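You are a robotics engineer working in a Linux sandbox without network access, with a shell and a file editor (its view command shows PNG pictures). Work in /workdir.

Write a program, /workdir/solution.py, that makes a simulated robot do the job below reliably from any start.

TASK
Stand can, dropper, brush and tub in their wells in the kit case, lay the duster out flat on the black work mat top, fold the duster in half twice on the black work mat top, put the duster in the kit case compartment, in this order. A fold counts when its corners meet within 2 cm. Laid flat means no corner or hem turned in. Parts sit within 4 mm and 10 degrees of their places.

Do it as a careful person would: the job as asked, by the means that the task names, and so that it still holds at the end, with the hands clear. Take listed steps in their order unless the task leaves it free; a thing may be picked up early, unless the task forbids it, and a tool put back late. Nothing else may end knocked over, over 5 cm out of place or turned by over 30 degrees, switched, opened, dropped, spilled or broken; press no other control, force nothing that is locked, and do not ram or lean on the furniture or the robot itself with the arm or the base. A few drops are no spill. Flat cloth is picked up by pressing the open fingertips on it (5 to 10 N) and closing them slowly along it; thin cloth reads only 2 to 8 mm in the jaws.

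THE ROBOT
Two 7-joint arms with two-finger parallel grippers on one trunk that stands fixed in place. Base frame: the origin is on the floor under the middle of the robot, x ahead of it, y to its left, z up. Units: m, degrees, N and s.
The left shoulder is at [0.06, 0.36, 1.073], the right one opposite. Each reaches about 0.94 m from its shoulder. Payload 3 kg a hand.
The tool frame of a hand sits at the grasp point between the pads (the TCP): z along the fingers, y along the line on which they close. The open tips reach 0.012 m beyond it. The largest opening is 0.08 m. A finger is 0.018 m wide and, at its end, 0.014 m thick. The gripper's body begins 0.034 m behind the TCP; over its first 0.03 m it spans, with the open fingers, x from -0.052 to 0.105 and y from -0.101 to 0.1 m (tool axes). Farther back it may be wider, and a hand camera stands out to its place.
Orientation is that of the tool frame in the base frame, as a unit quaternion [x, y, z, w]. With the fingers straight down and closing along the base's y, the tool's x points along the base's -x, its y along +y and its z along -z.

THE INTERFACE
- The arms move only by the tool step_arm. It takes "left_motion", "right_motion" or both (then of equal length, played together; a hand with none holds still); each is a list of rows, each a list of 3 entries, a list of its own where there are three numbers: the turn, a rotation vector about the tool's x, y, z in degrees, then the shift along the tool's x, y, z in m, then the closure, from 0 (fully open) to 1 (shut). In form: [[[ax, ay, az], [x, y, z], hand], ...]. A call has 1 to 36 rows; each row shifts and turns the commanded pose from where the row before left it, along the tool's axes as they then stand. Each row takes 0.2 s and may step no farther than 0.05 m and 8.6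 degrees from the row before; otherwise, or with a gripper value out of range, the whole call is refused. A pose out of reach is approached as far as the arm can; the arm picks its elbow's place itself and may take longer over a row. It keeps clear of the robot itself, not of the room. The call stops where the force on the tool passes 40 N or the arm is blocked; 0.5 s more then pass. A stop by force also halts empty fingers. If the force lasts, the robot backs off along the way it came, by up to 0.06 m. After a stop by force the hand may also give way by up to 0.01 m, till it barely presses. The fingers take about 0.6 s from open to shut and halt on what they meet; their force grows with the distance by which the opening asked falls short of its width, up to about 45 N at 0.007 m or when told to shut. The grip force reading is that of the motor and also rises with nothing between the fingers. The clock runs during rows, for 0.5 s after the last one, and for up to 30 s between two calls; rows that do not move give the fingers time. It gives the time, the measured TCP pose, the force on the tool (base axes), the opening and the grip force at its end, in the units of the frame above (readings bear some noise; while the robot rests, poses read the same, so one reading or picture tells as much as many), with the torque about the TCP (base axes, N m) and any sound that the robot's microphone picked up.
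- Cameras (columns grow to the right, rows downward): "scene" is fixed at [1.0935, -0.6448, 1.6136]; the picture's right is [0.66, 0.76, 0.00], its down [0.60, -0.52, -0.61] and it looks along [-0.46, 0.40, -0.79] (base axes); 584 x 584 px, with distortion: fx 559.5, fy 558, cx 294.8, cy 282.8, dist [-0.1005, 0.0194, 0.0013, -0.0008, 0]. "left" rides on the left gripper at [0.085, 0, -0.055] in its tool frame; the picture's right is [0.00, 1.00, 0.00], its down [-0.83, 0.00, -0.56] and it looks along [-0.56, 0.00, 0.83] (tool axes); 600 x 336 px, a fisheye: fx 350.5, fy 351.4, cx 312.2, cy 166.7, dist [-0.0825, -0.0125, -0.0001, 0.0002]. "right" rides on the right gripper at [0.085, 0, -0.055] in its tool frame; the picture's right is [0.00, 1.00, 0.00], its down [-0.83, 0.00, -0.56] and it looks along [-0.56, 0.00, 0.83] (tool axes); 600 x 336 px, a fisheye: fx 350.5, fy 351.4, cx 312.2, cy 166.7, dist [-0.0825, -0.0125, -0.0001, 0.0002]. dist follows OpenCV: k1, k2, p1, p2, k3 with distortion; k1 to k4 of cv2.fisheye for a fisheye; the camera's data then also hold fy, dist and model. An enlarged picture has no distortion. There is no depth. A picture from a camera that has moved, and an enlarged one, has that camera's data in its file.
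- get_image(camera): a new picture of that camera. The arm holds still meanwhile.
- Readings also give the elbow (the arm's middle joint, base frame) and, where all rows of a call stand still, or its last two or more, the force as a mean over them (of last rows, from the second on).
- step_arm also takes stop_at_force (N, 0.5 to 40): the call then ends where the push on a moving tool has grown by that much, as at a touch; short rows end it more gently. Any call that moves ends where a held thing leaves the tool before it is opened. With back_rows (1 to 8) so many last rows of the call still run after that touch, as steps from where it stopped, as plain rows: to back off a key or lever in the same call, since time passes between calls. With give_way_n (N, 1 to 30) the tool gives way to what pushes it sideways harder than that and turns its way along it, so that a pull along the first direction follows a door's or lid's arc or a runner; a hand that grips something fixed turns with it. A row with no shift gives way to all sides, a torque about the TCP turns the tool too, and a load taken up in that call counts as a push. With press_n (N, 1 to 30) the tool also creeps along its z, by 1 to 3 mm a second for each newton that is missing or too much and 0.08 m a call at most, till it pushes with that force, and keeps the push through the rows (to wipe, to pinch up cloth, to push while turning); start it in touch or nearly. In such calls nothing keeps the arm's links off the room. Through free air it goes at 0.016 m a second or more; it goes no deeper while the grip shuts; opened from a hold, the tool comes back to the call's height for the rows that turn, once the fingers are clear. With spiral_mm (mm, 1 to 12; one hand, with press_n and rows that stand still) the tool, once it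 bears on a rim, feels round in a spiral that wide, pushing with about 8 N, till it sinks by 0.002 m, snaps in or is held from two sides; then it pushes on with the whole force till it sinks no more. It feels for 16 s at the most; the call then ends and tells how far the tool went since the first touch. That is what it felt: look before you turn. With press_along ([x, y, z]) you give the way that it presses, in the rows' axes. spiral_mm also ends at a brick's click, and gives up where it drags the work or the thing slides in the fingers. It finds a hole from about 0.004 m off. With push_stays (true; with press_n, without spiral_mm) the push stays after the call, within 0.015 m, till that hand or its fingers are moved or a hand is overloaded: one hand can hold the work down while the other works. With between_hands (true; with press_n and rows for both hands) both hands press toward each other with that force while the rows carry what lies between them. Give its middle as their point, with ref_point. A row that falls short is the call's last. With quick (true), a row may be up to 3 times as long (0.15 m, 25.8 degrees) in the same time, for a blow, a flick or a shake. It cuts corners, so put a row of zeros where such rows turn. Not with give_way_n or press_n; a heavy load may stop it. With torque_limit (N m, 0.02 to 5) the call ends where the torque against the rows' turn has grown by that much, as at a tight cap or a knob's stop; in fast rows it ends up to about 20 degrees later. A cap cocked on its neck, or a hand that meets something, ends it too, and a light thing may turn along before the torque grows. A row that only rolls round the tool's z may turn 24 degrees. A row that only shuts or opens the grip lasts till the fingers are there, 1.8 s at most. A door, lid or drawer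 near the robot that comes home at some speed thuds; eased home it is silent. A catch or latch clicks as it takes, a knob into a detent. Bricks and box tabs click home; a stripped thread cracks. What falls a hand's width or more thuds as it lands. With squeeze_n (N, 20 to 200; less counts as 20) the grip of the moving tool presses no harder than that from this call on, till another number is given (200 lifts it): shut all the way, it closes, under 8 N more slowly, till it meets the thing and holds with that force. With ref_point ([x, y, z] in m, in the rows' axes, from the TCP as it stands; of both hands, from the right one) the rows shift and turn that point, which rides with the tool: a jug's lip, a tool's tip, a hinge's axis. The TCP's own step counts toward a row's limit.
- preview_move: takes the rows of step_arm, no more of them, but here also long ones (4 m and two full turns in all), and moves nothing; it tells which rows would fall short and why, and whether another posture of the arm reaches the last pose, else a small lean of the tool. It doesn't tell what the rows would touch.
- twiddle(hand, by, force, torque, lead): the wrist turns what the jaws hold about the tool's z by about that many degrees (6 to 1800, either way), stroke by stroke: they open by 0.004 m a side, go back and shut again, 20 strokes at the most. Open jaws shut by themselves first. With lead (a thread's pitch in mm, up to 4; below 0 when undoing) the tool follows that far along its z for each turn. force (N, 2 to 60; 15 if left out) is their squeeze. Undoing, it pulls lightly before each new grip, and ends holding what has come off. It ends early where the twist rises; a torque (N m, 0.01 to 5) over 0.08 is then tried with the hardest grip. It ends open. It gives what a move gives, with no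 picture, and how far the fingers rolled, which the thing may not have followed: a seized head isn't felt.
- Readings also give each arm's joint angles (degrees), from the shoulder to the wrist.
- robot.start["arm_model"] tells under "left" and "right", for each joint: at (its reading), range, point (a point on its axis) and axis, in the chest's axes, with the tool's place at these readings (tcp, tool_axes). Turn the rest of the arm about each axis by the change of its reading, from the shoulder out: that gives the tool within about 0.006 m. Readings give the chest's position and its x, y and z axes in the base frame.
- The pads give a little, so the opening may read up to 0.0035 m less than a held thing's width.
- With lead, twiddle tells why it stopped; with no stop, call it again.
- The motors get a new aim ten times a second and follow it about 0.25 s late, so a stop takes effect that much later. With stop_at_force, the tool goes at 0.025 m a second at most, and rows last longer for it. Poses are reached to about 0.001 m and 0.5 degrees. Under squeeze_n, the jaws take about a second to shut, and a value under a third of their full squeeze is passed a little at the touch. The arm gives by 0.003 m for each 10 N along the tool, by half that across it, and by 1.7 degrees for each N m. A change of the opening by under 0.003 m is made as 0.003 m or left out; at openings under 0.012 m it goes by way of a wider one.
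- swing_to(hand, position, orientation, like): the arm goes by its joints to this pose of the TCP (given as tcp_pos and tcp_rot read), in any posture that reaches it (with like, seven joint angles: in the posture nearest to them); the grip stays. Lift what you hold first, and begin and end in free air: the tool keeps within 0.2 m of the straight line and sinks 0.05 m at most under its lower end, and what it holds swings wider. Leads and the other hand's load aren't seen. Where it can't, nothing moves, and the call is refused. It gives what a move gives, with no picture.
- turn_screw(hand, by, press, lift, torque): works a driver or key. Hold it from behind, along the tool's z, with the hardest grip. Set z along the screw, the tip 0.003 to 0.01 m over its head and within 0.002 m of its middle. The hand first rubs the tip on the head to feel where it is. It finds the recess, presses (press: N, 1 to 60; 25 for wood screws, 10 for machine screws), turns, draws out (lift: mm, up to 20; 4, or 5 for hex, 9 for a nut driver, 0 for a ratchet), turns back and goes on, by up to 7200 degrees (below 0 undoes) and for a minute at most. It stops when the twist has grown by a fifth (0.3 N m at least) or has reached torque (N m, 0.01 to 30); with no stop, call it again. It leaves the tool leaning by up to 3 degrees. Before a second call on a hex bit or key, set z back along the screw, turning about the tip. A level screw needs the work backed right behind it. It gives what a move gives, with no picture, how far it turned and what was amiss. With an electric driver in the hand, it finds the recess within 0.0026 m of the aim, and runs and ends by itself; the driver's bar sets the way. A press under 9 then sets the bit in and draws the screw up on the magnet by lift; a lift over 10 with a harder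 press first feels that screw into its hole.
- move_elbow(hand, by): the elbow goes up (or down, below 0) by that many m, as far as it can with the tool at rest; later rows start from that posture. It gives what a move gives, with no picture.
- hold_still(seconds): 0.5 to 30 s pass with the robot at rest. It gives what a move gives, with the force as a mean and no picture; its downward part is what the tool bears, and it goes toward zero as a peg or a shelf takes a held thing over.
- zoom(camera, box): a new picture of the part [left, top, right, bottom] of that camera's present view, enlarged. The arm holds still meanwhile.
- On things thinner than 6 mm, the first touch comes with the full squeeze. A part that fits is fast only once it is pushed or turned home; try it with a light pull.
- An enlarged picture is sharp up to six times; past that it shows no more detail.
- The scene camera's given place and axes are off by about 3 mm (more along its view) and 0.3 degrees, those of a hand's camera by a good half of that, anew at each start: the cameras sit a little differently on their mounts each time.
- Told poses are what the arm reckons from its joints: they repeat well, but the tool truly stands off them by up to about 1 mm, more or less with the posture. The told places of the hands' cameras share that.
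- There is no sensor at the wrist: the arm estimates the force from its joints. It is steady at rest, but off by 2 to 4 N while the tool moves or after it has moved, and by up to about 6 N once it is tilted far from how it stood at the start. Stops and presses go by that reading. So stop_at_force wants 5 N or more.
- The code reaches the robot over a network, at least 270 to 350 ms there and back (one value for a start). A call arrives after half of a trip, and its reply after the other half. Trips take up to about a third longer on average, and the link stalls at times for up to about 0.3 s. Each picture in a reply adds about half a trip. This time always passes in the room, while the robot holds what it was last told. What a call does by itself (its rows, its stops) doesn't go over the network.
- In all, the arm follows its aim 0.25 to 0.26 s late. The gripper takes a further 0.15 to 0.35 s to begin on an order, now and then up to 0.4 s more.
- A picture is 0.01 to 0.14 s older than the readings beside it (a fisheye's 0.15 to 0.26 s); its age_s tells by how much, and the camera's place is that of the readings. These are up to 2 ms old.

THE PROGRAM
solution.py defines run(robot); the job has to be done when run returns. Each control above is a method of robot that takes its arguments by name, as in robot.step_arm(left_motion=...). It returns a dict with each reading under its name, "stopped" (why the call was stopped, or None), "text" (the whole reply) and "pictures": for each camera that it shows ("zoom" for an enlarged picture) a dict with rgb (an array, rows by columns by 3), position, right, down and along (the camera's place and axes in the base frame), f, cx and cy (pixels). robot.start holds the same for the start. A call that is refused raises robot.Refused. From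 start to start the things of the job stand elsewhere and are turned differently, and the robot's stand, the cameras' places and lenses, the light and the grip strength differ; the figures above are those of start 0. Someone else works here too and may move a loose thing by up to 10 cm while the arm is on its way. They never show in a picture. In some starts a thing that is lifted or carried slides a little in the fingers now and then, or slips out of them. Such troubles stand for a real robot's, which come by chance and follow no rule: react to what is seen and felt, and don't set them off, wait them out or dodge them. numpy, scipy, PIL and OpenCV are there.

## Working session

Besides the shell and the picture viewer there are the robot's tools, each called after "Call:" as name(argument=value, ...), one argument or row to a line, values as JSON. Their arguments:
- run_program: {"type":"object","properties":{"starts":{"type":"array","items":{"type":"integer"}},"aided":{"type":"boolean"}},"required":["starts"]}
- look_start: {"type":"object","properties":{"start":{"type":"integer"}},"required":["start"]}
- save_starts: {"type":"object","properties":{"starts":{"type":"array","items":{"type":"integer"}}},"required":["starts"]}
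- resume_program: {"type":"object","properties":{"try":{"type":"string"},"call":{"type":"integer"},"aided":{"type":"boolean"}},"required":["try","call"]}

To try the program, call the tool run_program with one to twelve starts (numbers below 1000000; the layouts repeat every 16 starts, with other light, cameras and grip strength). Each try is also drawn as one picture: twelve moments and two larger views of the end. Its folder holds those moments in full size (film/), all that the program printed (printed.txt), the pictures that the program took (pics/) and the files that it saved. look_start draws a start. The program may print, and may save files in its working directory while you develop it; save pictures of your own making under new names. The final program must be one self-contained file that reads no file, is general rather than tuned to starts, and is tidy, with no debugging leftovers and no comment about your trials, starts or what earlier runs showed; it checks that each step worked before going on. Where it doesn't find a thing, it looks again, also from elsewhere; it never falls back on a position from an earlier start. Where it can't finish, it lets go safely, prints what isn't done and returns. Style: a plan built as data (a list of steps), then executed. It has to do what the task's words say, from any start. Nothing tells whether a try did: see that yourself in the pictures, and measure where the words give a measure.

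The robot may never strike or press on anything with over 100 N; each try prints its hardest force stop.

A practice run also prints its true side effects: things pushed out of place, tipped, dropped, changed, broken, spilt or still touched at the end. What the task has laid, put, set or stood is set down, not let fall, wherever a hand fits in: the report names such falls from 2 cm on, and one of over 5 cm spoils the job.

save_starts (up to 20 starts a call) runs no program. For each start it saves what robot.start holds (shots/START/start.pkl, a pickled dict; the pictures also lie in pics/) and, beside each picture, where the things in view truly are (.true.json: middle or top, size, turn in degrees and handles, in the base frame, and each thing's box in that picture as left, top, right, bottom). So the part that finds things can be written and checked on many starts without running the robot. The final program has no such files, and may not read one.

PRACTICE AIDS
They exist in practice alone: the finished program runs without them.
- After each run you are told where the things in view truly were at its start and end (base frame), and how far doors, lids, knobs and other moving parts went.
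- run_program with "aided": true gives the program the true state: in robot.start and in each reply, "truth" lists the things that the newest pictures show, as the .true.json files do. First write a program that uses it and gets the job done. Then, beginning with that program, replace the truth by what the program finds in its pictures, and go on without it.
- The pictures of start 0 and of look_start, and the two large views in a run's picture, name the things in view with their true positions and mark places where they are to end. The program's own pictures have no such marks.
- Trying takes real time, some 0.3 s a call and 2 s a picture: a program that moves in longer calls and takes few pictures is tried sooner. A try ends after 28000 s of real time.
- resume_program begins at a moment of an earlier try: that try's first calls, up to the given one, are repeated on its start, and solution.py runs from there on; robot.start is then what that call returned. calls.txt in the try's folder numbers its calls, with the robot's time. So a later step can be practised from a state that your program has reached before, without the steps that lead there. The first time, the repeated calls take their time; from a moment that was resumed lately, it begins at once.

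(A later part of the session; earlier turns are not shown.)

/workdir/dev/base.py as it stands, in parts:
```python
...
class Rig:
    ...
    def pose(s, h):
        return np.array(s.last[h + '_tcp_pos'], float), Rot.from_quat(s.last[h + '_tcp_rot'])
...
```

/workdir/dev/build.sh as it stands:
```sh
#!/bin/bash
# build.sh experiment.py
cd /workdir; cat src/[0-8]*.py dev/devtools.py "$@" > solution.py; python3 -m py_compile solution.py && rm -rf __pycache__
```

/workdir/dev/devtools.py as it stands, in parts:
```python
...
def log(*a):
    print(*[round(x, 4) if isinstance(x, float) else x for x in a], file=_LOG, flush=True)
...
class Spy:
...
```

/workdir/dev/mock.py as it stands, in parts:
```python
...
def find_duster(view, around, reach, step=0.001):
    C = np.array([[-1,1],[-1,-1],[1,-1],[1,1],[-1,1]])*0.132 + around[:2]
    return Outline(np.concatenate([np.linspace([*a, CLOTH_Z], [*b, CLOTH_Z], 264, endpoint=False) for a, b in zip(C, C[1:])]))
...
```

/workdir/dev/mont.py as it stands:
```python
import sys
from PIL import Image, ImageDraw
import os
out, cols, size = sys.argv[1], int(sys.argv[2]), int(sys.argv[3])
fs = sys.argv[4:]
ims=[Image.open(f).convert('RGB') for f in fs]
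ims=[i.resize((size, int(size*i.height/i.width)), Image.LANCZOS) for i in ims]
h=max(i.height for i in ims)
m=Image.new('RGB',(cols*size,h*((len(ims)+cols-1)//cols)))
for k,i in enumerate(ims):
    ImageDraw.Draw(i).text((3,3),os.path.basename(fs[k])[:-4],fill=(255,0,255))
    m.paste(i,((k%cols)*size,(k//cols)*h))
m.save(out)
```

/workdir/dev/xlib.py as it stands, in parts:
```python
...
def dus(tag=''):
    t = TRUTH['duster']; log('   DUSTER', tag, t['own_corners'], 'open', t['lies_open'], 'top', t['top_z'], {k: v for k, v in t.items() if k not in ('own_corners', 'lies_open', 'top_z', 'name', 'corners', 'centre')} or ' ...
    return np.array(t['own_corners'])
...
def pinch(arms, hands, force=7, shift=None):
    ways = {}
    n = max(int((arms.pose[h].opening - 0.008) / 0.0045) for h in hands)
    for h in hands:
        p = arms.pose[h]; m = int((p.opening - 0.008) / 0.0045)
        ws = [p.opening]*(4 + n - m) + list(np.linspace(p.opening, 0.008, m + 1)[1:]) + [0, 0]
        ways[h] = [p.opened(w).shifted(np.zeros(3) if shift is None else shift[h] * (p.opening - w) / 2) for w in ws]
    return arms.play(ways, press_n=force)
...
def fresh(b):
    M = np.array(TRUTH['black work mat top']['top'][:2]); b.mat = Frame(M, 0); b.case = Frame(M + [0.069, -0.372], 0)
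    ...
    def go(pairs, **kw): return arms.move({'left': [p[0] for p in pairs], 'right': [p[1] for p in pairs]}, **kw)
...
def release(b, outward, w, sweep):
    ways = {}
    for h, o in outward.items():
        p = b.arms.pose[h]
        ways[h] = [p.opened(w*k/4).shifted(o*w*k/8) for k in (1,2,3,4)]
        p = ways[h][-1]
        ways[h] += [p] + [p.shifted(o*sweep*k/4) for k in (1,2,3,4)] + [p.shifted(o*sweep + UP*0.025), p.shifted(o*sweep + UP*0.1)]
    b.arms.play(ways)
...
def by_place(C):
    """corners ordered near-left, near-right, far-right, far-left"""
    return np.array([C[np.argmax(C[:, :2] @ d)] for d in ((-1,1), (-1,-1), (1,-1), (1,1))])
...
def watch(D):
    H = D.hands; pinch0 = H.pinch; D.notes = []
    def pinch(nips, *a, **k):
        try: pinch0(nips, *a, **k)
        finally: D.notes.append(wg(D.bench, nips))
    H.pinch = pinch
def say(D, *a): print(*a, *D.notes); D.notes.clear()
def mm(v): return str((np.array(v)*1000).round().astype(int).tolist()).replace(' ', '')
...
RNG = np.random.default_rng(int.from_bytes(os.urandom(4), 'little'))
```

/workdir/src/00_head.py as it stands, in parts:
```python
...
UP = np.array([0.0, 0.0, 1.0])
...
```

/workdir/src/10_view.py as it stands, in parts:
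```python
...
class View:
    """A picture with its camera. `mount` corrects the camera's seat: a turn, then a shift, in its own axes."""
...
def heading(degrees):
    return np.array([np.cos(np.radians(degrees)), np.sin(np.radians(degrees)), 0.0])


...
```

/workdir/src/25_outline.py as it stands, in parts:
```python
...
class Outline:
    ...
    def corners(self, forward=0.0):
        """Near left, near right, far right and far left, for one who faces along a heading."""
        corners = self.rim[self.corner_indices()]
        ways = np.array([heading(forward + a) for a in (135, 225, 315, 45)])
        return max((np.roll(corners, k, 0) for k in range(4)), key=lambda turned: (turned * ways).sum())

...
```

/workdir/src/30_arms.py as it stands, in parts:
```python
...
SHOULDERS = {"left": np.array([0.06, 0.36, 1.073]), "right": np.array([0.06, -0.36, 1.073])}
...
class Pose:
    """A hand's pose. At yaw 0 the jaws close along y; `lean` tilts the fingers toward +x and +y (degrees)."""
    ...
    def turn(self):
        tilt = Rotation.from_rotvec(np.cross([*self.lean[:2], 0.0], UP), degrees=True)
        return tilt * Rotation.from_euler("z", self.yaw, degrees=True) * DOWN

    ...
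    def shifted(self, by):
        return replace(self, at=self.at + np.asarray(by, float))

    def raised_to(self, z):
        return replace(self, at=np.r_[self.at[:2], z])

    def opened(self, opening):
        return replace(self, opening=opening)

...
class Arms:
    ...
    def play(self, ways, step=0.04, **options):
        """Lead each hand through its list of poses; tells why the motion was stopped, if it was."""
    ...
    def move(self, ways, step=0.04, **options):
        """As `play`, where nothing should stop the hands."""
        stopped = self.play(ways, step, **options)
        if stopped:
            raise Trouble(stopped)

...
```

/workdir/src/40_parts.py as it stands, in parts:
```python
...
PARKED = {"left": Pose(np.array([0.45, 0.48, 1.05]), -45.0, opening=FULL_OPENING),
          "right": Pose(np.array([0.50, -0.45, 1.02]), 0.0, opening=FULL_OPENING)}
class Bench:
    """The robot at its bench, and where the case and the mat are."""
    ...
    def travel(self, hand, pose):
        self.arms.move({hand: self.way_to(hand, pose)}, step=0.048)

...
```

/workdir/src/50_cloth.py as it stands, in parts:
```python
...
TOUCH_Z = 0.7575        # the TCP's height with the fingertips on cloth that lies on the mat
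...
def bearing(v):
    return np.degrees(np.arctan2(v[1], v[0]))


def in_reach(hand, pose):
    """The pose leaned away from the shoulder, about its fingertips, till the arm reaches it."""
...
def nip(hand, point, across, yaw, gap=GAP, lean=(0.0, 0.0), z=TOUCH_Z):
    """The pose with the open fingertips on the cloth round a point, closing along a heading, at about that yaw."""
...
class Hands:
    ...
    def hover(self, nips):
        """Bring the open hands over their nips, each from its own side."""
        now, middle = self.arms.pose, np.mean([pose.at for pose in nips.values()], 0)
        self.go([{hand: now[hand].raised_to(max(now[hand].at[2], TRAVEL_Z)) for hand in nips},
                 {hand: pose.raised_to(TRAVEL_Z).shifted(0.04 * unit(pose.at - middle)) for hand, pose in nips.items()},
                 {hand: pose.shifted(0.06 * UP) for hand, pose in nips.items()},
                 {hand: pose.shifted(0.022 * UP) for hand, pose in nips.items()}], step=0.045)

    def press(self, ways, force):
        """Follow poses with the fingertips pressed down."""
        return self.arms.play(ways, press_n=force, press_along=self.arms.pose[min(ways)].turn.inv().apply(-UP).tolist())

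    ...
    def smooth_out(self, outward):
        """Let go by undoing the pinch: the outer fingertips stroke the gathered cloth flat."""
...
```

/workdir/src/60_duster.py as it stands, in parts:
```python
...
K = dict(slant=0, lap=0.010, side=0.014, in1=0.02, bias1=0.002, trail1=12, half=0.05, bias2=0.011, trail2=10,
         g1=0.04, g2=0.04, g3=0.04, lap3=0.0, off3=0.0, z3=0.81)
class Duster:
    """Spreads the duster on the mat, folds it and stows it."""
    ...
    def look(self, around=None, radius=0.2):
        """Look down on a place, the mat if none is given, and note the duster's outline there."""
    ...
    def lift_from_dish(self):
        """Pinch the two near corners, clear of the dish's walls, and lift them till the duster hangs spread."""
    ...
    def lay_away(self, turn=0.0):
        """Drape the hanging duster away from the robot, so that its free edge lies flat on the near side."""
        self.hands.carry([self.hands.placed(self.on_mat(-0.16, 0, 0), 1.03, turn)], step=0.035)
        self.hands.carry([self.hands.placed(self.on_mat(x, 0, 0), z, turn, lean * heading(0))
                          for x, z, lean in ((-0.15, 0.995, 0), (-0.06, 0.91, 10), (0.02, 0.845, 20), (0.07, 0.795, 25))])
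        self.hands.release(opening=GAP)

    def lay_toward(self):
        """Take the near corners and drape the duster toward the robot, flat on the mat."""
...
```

View /tmp/m.png

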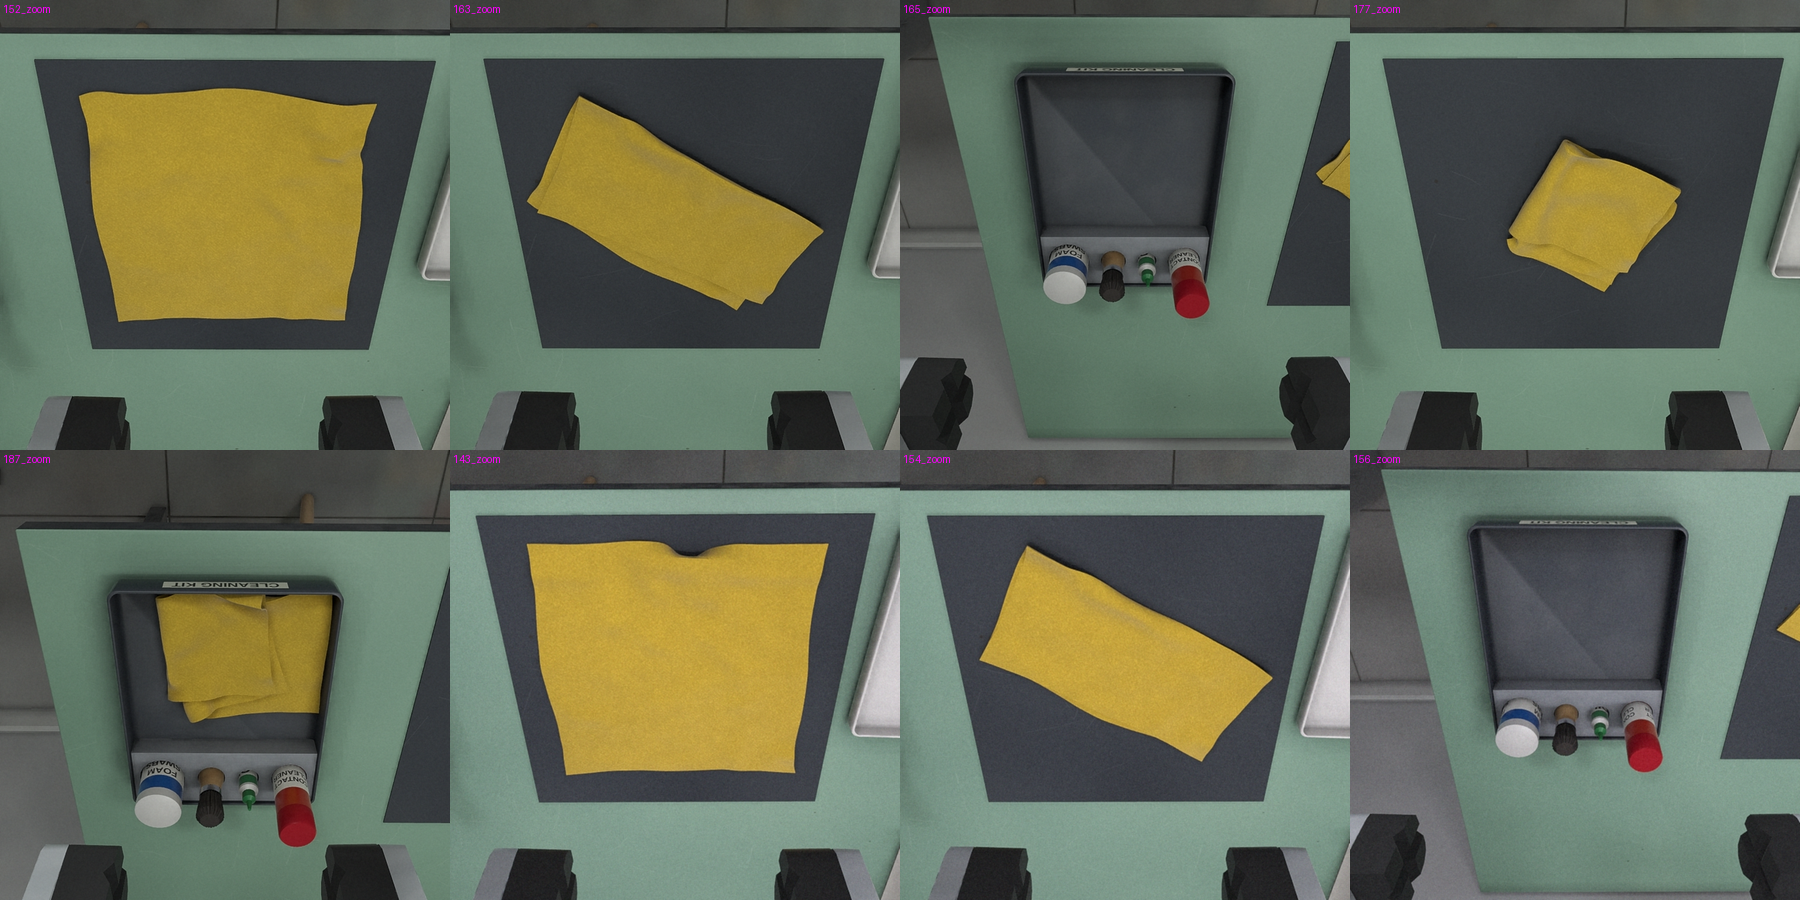

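```bash
cd /workdir; cat > dev/x_q1.py <<'E'
def tip_drag(b, p, d, f, yaw=None, lean=(0,0)):
    A = b.arms; g = in_reach('right', Pose(np.r_[p[:2], 0.759], 60 if yaw is None else yaw, lean, 0.0))
    A.move({'right': [A.pose['right'].raised_to(max(0.8, min(0.9, A.pose['right'].at[2]))), g.raised_to(0.80), g.raised_to(0.768)]})
    A.play({'right': [g.raised_to(0.75)]}, step=0.002, stop_at_force=5)
    g = A.pose['right']; z = g.at[2]
    if f > 0: A.play({'right': [g, g, g] + [g.shifted(d*k/5) for k in range(1, 6)]}, press_n=f)
    else:
        g = g.shifted(-f*0.001*UP); A.play({'right': [g, g] + [g.shifted(d*k/5) for k in range(1, 6)]})
    F = A.reply['right_wrist_force'][2]; moved = A.pose['right'].at - g.at
    A.play({'right': [A.pose['right'].shifted(0.01*UP), A.pose['right'].shifted(0.06*UP)]})
    b.eyes.look('right')
    return f'z{z:.4f} F{F} hand{mm(moved)}'
def run(robot):
    b = Bench(Spy(robot)); D = Duster(b); watch(D); H = D.hands; A = b.arms; fresh(b); H.check_hold = lambda: None
    try:
        o = D.look(); C0 = dus('before')
        if o.share > 0.4:
            u, v = -heading(150), heading(60); F = np.array([u, v]).T
            for k, (end, d, f, ins) in enumerate([(0, u, 3, .022), (0, -u, 3, .022), (0, -v, 3, .022), (0, v, 3, .022), (1, u, 1.5, .022), (1, -u, 1.5, .022), (1, u, 6, .022), (1, -u, 6, .022),
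                                             (0, u, -1.5, .022), (0, -u, -1.5, .022), (0, u, -2.5, .022), (0, -u, -2.5, .022), (1, -u, 3, .10), (1, u, 3, .10), (1, -u, -2, .10), (1, u, -2, .10)]):
                C0 = dus(); idx = [0, 3] if end == 0 else [1, 2]; s = 1 if (C0[idx].mean(0) - C0.mean(0)) @ v > 0 else -1
                p = u * (C0[idx] @ u).min() + v * s * (C0[idx] @ (s*v)).min() - u*ins - s*v*0.022
                t = tip_drag(b, p, d*0.012, f); C1 = dus()
                print(idx, mm(d@F*0.012), f, ins, t, mm((C1-C0)@F))
            D.look()
        else:
            for k, (gap, lap, lean, f) in enumerate([(0.045, -0.002, 7, 7), (0.045, -0.002, 3, 7), (0.06, -0.002, 5, 7), (0.03, -0.002, 10, 7), (0.045, 0.006, 4, 7), (0.045, -0.002, 10, 7)]):
                o = D.look(); C0 = dus(); c = o.corners(60); out = heading(bearing(c[0]-c[1]) + 90); edge = (c[0]+c[1])/2 + np.cross(out, UP)*0.0
                edge = edge + out*((o.rim-edge)@out)[np.abs(np.cross(o.rim-edge, out)[:, 2]) < 0.01].max(); F = np.array([out, np.cross(UP, out)]).T
                H.pinch({'right': nip('right', edge - out*(lap+gap/2), bearing(out), -30, gap, -lean*out[:2], TOUCH_Z+0.001)}, {'right': out}, f)
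                b.eyes.look('right'); C1 = dus(); g = A.pose['right']
                A.play({'right': [g.shifted(0.02*UP + 0.01*out), g.shifted(0.03*UP + 0.04*out)]}, step=0.012); b.eyes.look('right'); C2 = dus()
                A.play({'right': [g.shifted(0.004*UP + 0.045*out)]}, step=0.012); H.release(out, 0.025)
                D.look(); C3 = dus()
                say(D, gap, lap, lean, mm((C1-C0)@F), mm((C2-C0)@F), mm((C3-C0)@F))
    except Exception as e:
        log(traceback.format_exc()); say(D, 'FAIL', repr(e)[:150])
E
bash dev/build.sh dev/xlib.py dev/x_q1.py; python3 dev/mock.py 4 | tail -3
```

```text
[1, 2] [12,0] 3 0.1 z0.7500 F0.0 hand[10,-6,0] [[0,0],[0,0],[0,0],[0,0]]
[1, 2] [-12,0] -2 0.1 z0.7500 F0.0 hand[-10,6,0] [[0,0],[0,0],[0,0],[0,0]]
[1, 2] [12,0] -2 0.1 z0.7500 F0.0 hand[10,-6,0] [[0,0],[0,0],[0,0],[0,0]]
```

Call:
resume_program(
  try="028_start13",
  call=131,
  aided=true,
)

```text
start 13: the program ran to its end; ended at 412 s after 87 calls; force stops 0; side effects: none; picture: runs/030_start13/film.png
truly, at the start (base frame, m): spray can middle [0.882, -0.387, 0.794], turned -176.0 degrees; oil dropper middle [0.614, -0.378, 0.777], turned 47.0 degrees; dusting brush middle [0.673, -0.355, 0.785], turned -101.0 degrees; swab tub middle [0.764, -0.35, 0.779], turned -75.0 degrees; duster middle [0.667, 0.151, 0.756], its own corners [[0.585, 0.244, 0.746], [0.561, 0.062, 0.745], [0.771, 0.059, 0.745], [0.777, 0.24, 0.745]], 54% lying open; black work mat top top [0.73, -0.145, 0.742], turned -90.0 degrees; kit case compartment top [0.675, -0.517, 0.744], turned -90.0 degrees; rag dish middle [0.67, 0.151, 0.751], turned -91.0 degrees; new battery middle [0.62, 0.288, 0.771], turned -82.0 degrees; thick lens middle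 [0.718, 0.36, 0.85], turned -90.0 degrees; reflector cup middle [0.718, 0.36, 0.833], turned -90.0 degrees; lantern head middle [0.718, 0.36, 0.825], turned -90.0 degrees; kit case middle [0.71, -0.517, 0.757], turned -90.0 degrees; lantern body middle [0.718, 0.36, 0.769], turned -90.0 degrees; scrap tray middle [0.862, 0.26, 0.755], turned -90.0 degrees
truly, at the end (base frame, m): spray can middle [0.799, -0.446, 0.798], turned -176.0 degrees; oil dropper middle [0.799, -0.491, 0.781], turned 57.0 degrees; dusting brush middle [0.799, -0.531, 0.789], turned -60.0 degrees; swab tub middle [0.799, -0.585, 0.783], turned -5.0 degrees; duster middle [0.715, -0.148, 0.745], its own corners [[0.831, -0.05, 0.743], [0.713, -0.287, 0.745], [0.699, -0.296, 0.743], [0.84, -0.078, 0.743]], 55% lying open; black work mat top top [0.73, -0.145, 0.742], turned -90.0 degrees; kit case compartment top [0.675, -0.517, 0.744], turned -90.0 degrees; new battery middle [0.62, 0.288, 0.771], turned -82.0 degrees; thick lens middle [0.718, 0.36, 0.85], turned -90.0 degrees; reflector cup middle [0.718, 0.36, 0.833], turned -90.0 degrees; lantern head middle [0.718, 0.36, 0.825], turned -90.0 degrees; rag dish middle [0.67, 0.151, 0.751], turned -91.0 degrees; lantern body middle [0.718, 0.36, 0.769], turned -90.0 degrees; scrap tray middle [0.862, 0.26, 0.755], turned -90.0 degrees; dead battery middle [0.85, 0.47, 0.771], turned -90.0 degrees
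[0, 3] [12,0] 3 0.022 z0.7572 F0.8 hand[10,-6,0] [[12,-1],[0,-1],[0,-1],[13,-2]]
[0, 3] [-12,0] 3 0.022 z0.7578 F3.1 hand[-11,6,0] [[-13,2],[1,2],[1,2],[-13,3]]
[0, 3] [0,-12] 3 0.022 z0.7573 F1.6 hand[-6,-10,0] [[0,-4],[0,0],[1,-1],[1,-3]]
[0, 3] [0,12] 3 0.022 z0.7573 F2.4 hand[5,10,0] [[0,10],[2,7],[0,6],[0,10]]
[1, 2] [12,0] 1.5 0.022 z0.7572 F0.4 hand[10,-6,1] [[-1,0],[10,0],[10,0],[-1,0]]
[1, 2] [-12,0] 1.5 0.022 z0.7574 F2.4 hand[-11,7,0] [[1,0],[-11,-1],[-12,0],[1,-1]]
[1, 2] [12,0] 6 0.022 z0.7576 F6.3 hand[11,-5,-1] [[-2,1],[12,3],[13,2],[0,1]]
[1, 2] [-12,0] 6 0.022 z0.7576 F5.7 hand[-10,5,-1] [[1,0],[-9,-2],[-10,-1],[0,0]]
[0, 3] [12,0] -1.5 0.022 z0.7576 F-1.5 hand[10,-6,0] [[1,0],[0,0],[0,0],[1,-1]]
[0, 3] [-12,0] -1.5 0.022 z0.7578 F-0.2 hand[-11,6,0] [[1,-1],[0,0],[0,0],[1,0]]
[0, 3] [12,0] -2.5 0.022 z0.7578 F0.2 hand[10,-6,0] [[1,1],[0,0],[0,0],[0,0]]
[0, 3] [-12,0] -2.5 0.022 z0.7578 F-0.6 hand[-10,6,0] [[0,0],[0,0],[0,0],[0,0]]
[1, 2] [-12,0] 3 0.1 z0.7571 F2.4 hand[-10,5,0] [[0,-4],[-12,-6],[-12,-6],[0,-6]]
[1, 2] [12,0] 3 0.1 z0.7570 F4.0 hand[10,-6,0] [[-1,2],[10,5],[10,5],[0,2]]
[1, 2] [-12,0] -2 0.1 z0.7571 F-1.2 hand[-11,6,0] [[0,0],[0,0],[0,0],[0,0]]
[1, 2] [12,0] -2 0.1 z0.7570 F-0.1 hand[10,-6,-1] [[0,0],[0,0],[0,0],[0,0]]
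```

Call:
resume_program(
  try="028_start13",
  call=143,
  aided=true,
)

```text
start 13: the program ran to its end; ended at 439 s after 80 calls; force stops 1, the hardest at 40 N; side effects: none; picture: runs/031_start13/film.png
truly, at the start (base frame, m): spray can middle [0.882, -0.387, 0.794], turned -176.0 degrees; oil dropper middle [0.614, -0.378, 0.777], turned 47.0 degrees; dusting brush middle [0.673, -0.355, 0.785], turned -101.0 degrees; swab tub middle [0.764, -0.35, 0.779], turned -75.0 degrees; duster middle [0.667, 0.151, 0.756], its own corners [[0.585, 0.244, 0.746], [0.561, 0.062, 0.745], [0.771, 0.059, 0.745], [0.777, 0.24, 0.745]], 54% lying open; black work mat top top [0.73, -0.145, 0.742], turned -90.0 degrees; kit case compartment top [0.675, -0.517, 0.744], turned -90.0 degrees; rag dish middle [0.67, 0.151, 0.751], turned -91.0 degrees; new battery middle [0.62, 0.288, 0.771], turned -82.0 degrees; thick lens middle [0.718, 0.36, 0.85], turned -90.0 degrees; reflector cup middle [0.718, 0.36, 0.833], turned -90.0 degrees; lantern head middle [0.718, 0.36, 0.825], turned -90.0 degrees; kit case middle [0.71, -0.517, 0.757], turned -90.0 degrees; lantern body middle [0.718, 0.36, 0.769], turned -90.0 degrees; scrap tray middle [0.862, 0.26, 0.755], turned -90.0 degrees
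truly, at the end (base frame, m): spray can middle [0.799, -0.446, 0.798], turned -176.0 degrees; oil dropper middle [0.799, -0.491, 0.781], turned 57.0 degrees; dusting brush middle [0.799, -0.531, 0.789], turned -60.0 degrees; swab tub middle [0.799, -0.585, 0.783], turned -5.0 degrees; duster middle [0.622, -0.301, 0.748], its own corners [[0.682, -0.343, 0.741], [0.71, -0.268, 0.743], [0.718, -0.259, 0.747], [0.706, -0.276, 0.746]], 32% lying open; black work mat top top [0.73, -0.145, 0.742], turned -90.0 degrees; kit case compartment top [0.675, -0.517, 0.744], turned -90.0 degrees; new battery middle [0.62, 0.288, 0.771], turned -82.0 degrees; thick lens middle [0.718, 0.36, 0.85], turned -90.0 degrees; reflector cup middle [0.718, 0.36, 0.833], turned -90.0 degrees; lantern head middle [0.718, 0.36, 0.825], turned -90.0 degrees; rag dish middle [0.67, 0.151, 0.751], turned -91.0 degrees; lantern body middle [0.718, 0.36, 0.769], turned -90.0 degrees; scrap tray middle [0.862, 0.26, 0.755], turned -90.0 degrees; dead battery middle [0.85, 0.47, 0.771], turned -90.0 degrees
0.045 -0.002 7 [[-13,2],[-28,-6],[-29,-7],[-23,-4]] [[31,14],[14,5],[13,5],[24,8]] [[31,16],[14,5],[14,5],[25,9]] 10.4@22
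0.045 -0.002 3 [[-5,-2],[-8,-4],[-9,-4],[-6,-2]] [[44,1],[38,-1],[37,-3],[44,0]] [[45,0],[37,-3],[36,-3],[44,0]] 6.8@15
0.06 -0.002 5 [[-14,-2],[-17,-4],[-18,-6],[-15,-3]] [[36,5],[31,-3],[32,-5],[36,0]] [[39,2],[35,-6],[34,-9],[40,-2]] 5.0@23
0.03 -0.002 10 [[4,2],[3,1],[3,1],[3,1]] [[49,2],[49,2],[50,1],[49,2]] [[51,2],[51,2],[52,1],[51,2]] 7.2@17
0.045 0.006 4 [[-22,-3],[-38,-4],[-39,-5],[-40,-3]] [[26,-6],[-31,-6],[-32,-6],[-32,-6]] [[32,4],[-28,-7],[-30,-8],[-30,-8]] 2.2@22
0.045 -0.002 10 [[8,4],[7,4],[8,5],[7,4]] [[68,18],[56,12],[57,14],[58,11]] [[64,20],[56,12],[56,14],[57,10]] 10.1@15
```

```bash
cd /workdir; grep -o '^#[0-9]* t=[0-9.]* real=[0-9]*' runs/030_start13/log.txt | sed -n '1p;$p'; grep -o '^#[0-9]* t=[0-9.]* real=[0-9]*' runs/031_start13/log.txt | sed -n '1p;$p'; grep -o '^#[0-9]* t=[0-9.]* real=[0-9]*' runs/028_start13/log.txt | sed -n '1p;60p;80p;90p;$p';  grep -o '^#[0-9]* t=[0-9.]* real=[0-9]*' runs/029_start8/log.txt | sed -n '1p;$p'; sed -n '120,128p' runs/028_start13/calls.txt | cut -c1-300; ls runs/028_start13; nproc; python3 dev/mont.py /tmp/m.png 4 400 $(ls runs/031_start13/pics/*_right.png | tail -12)
```

```text
#1 t=270.5 real=6
#83 t=411.9 real=327
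#1 t=305.5 real=6
#76 t=438.5 real=668
#1 t=3.0 real=4
#96 t=162.5 real=308
#118 t=230.4 real=509
#129 t=263.9 real=615
#151 t=329.4 real=781
#1 t=255.6 real=7
#135 t=669.6 real=1020
120 235.6 s step_arm
121 240.3 s step_arm
122 240.6 s zoom
123 245.2 s step_arm
124 246.9 s step_arm
125 252.7 s step_arm
126 255.1 s step_arm
127 257.7 s step_arm
128 261.1 s step_arm
calls.txt
film
film.png
log.txt
pics
printed.txt
solution.py
2
```

View /tmp/m.png

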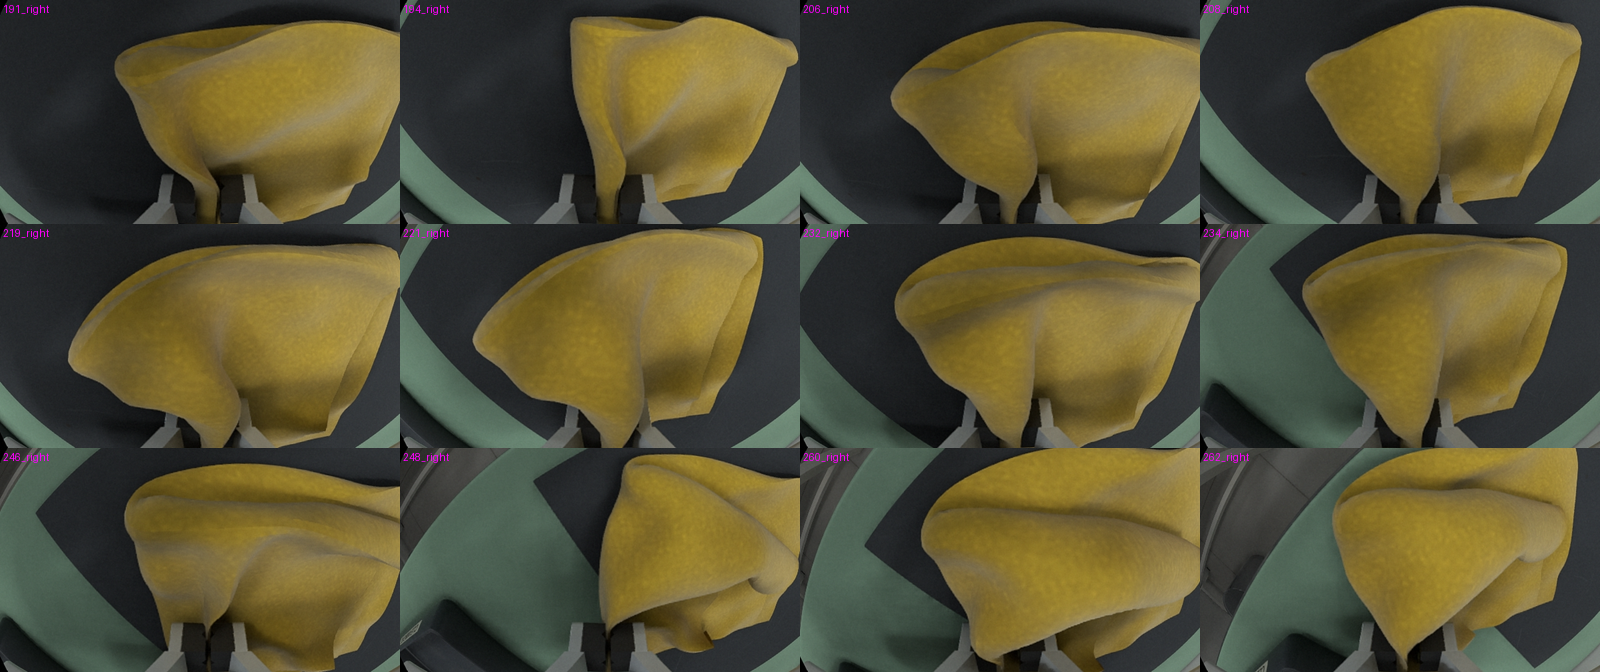

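```bash
cd /workdir; cat > dev/x_q2.py <<'E'
import json
def to_flat(b, D):
    o = find_duster(View(b.eyes.first['scene']), np.array([0.8,-0.2,0]), 0.7, 0.003)
    b.travel('right', PARKED['right']); D.look(o.middle); D.lift_from_dish(); D.lay_away()
    for k in range(4):
        D.look()
        try: D.lay_toward(); break
        except Trouble as e:
            log('TROUBLE', e); print('retry flat')
            if max(b.arms.pose[h].at[2] for h in D.hands.held) > 0.8: raise
            D.hands.smooth_out({'left': heading(180), 'right': heading(180)}); K['lap'] += 0.004
    return D.look()
def rec(**k): log('REC', json.dumps(k, default=lambda v: np.round(v, 5).tolist()))
def run(robot):
    b = Bench(Spy(robot)); D = Duster(b); H = D.hands; A = b.arms; fresh(b)
    try:
        o = to_flat(b, D); own = dus('flat'); order = [int(np.argmin(np.linalg.norm(own-c, axis=1))) for c in by_place(own)]
        for k in range(10):
            C = dus('before')[order]; gap = float(RNG.choice([0.03, 0.04, 0.04, 0.06])); f = float(RNG.choice([7, 7, 12, 20])); gw = RNG.random() < 0.2
            roll = {h: float(RNG.choice([-1, 0, 0, 0, 0, 1])) for h in SHOULDERS}
            left, right = (C[0]+C[3])/2, (C[1]+C[2])/2; line = bearing(left-right); n = heading(line-90); off = float(RNG.uniform(-0.006, 0.006))
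            N = {'left': nip('left', left + off*n - 0.02*heading(line), line+90, -90, gap, roll['left']*n[:2]), 'right': nip('right', right + off*n + 0.02*heading(line), line+90, 90, gap, roll['right']*n[:2])}
            if k == 0: H.hover(N)
            else: H.go([{h: p.shifted(0.022*UP) for h, p in N.items()}])
            A.play({h: [p] for h, p in N.items()}, step=0.006, stop_at_force=7); r0 = A.reply; P = dict(A.pose)
            opt = dict(press_n=f, press_along=P['left'].turn.inv().apply(-UP).tolist())
            try: A.play({h: [P[h].opened(gap)]*7 for h in P}, **opt, **(dict(give_way_n=3) if gw else {}))
            except robot.Refused as e: print('refused', e); gw = False; A.play({h: [P[h].opened(gap)]*7 for h in P}, **opt)
            r1 = A.reply; P = dict(A.pose); steps = int((gap-0.008)/0.0045)
            A.play({h: [P[h].opened(w) for w in [gap, *np.linspace(gap, 0.008, steps+1)[1:], 0, 0, 0]] for h in P}, **opt); r2 = A.reply
            b.eyes.look('left'); b.eyes.look('right'); C1 = dus('pinched')[order]
            for h, i, j in (('left', 0, 3), ('right', 1, 2)):
                rec(k=k, h=h, gap=gap, f=f, gw=bool(gw), roll=roll[h], n=n, C=C[[i, j]], C1=C1[[i, j]], aim=N[h].at, **{f'{q}{m}': r[f'{h}_{q}'] for m, r in enumerate((r0, r1, r2)) for q in ('tcp_pos', 'tcp_rot', 'wrist_force', 'wrist_torque', 'width')})
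            P = dict(A.pose); H.press({h: [P[h].opened(w) for w in [0, *np.arange(0.008, gap+0.016, 0.005), gap+0.014]] for h in P}, 7)
            A.play({h: [A.pose[h].shifted(0.03*UP)] for h in P}); b.eyes.look('right')
        o = D.look(); print('share', round(o.share, 3))
    except Exception as e:
        log(traceback.format_exc()); print('FAIL', repr(e)[:150])
E
bash dev/build.sh dev/xlib.py dev/x_q2.py; python3 dev/mock.py 4 | tail -3
```

```text
share 1.0
```

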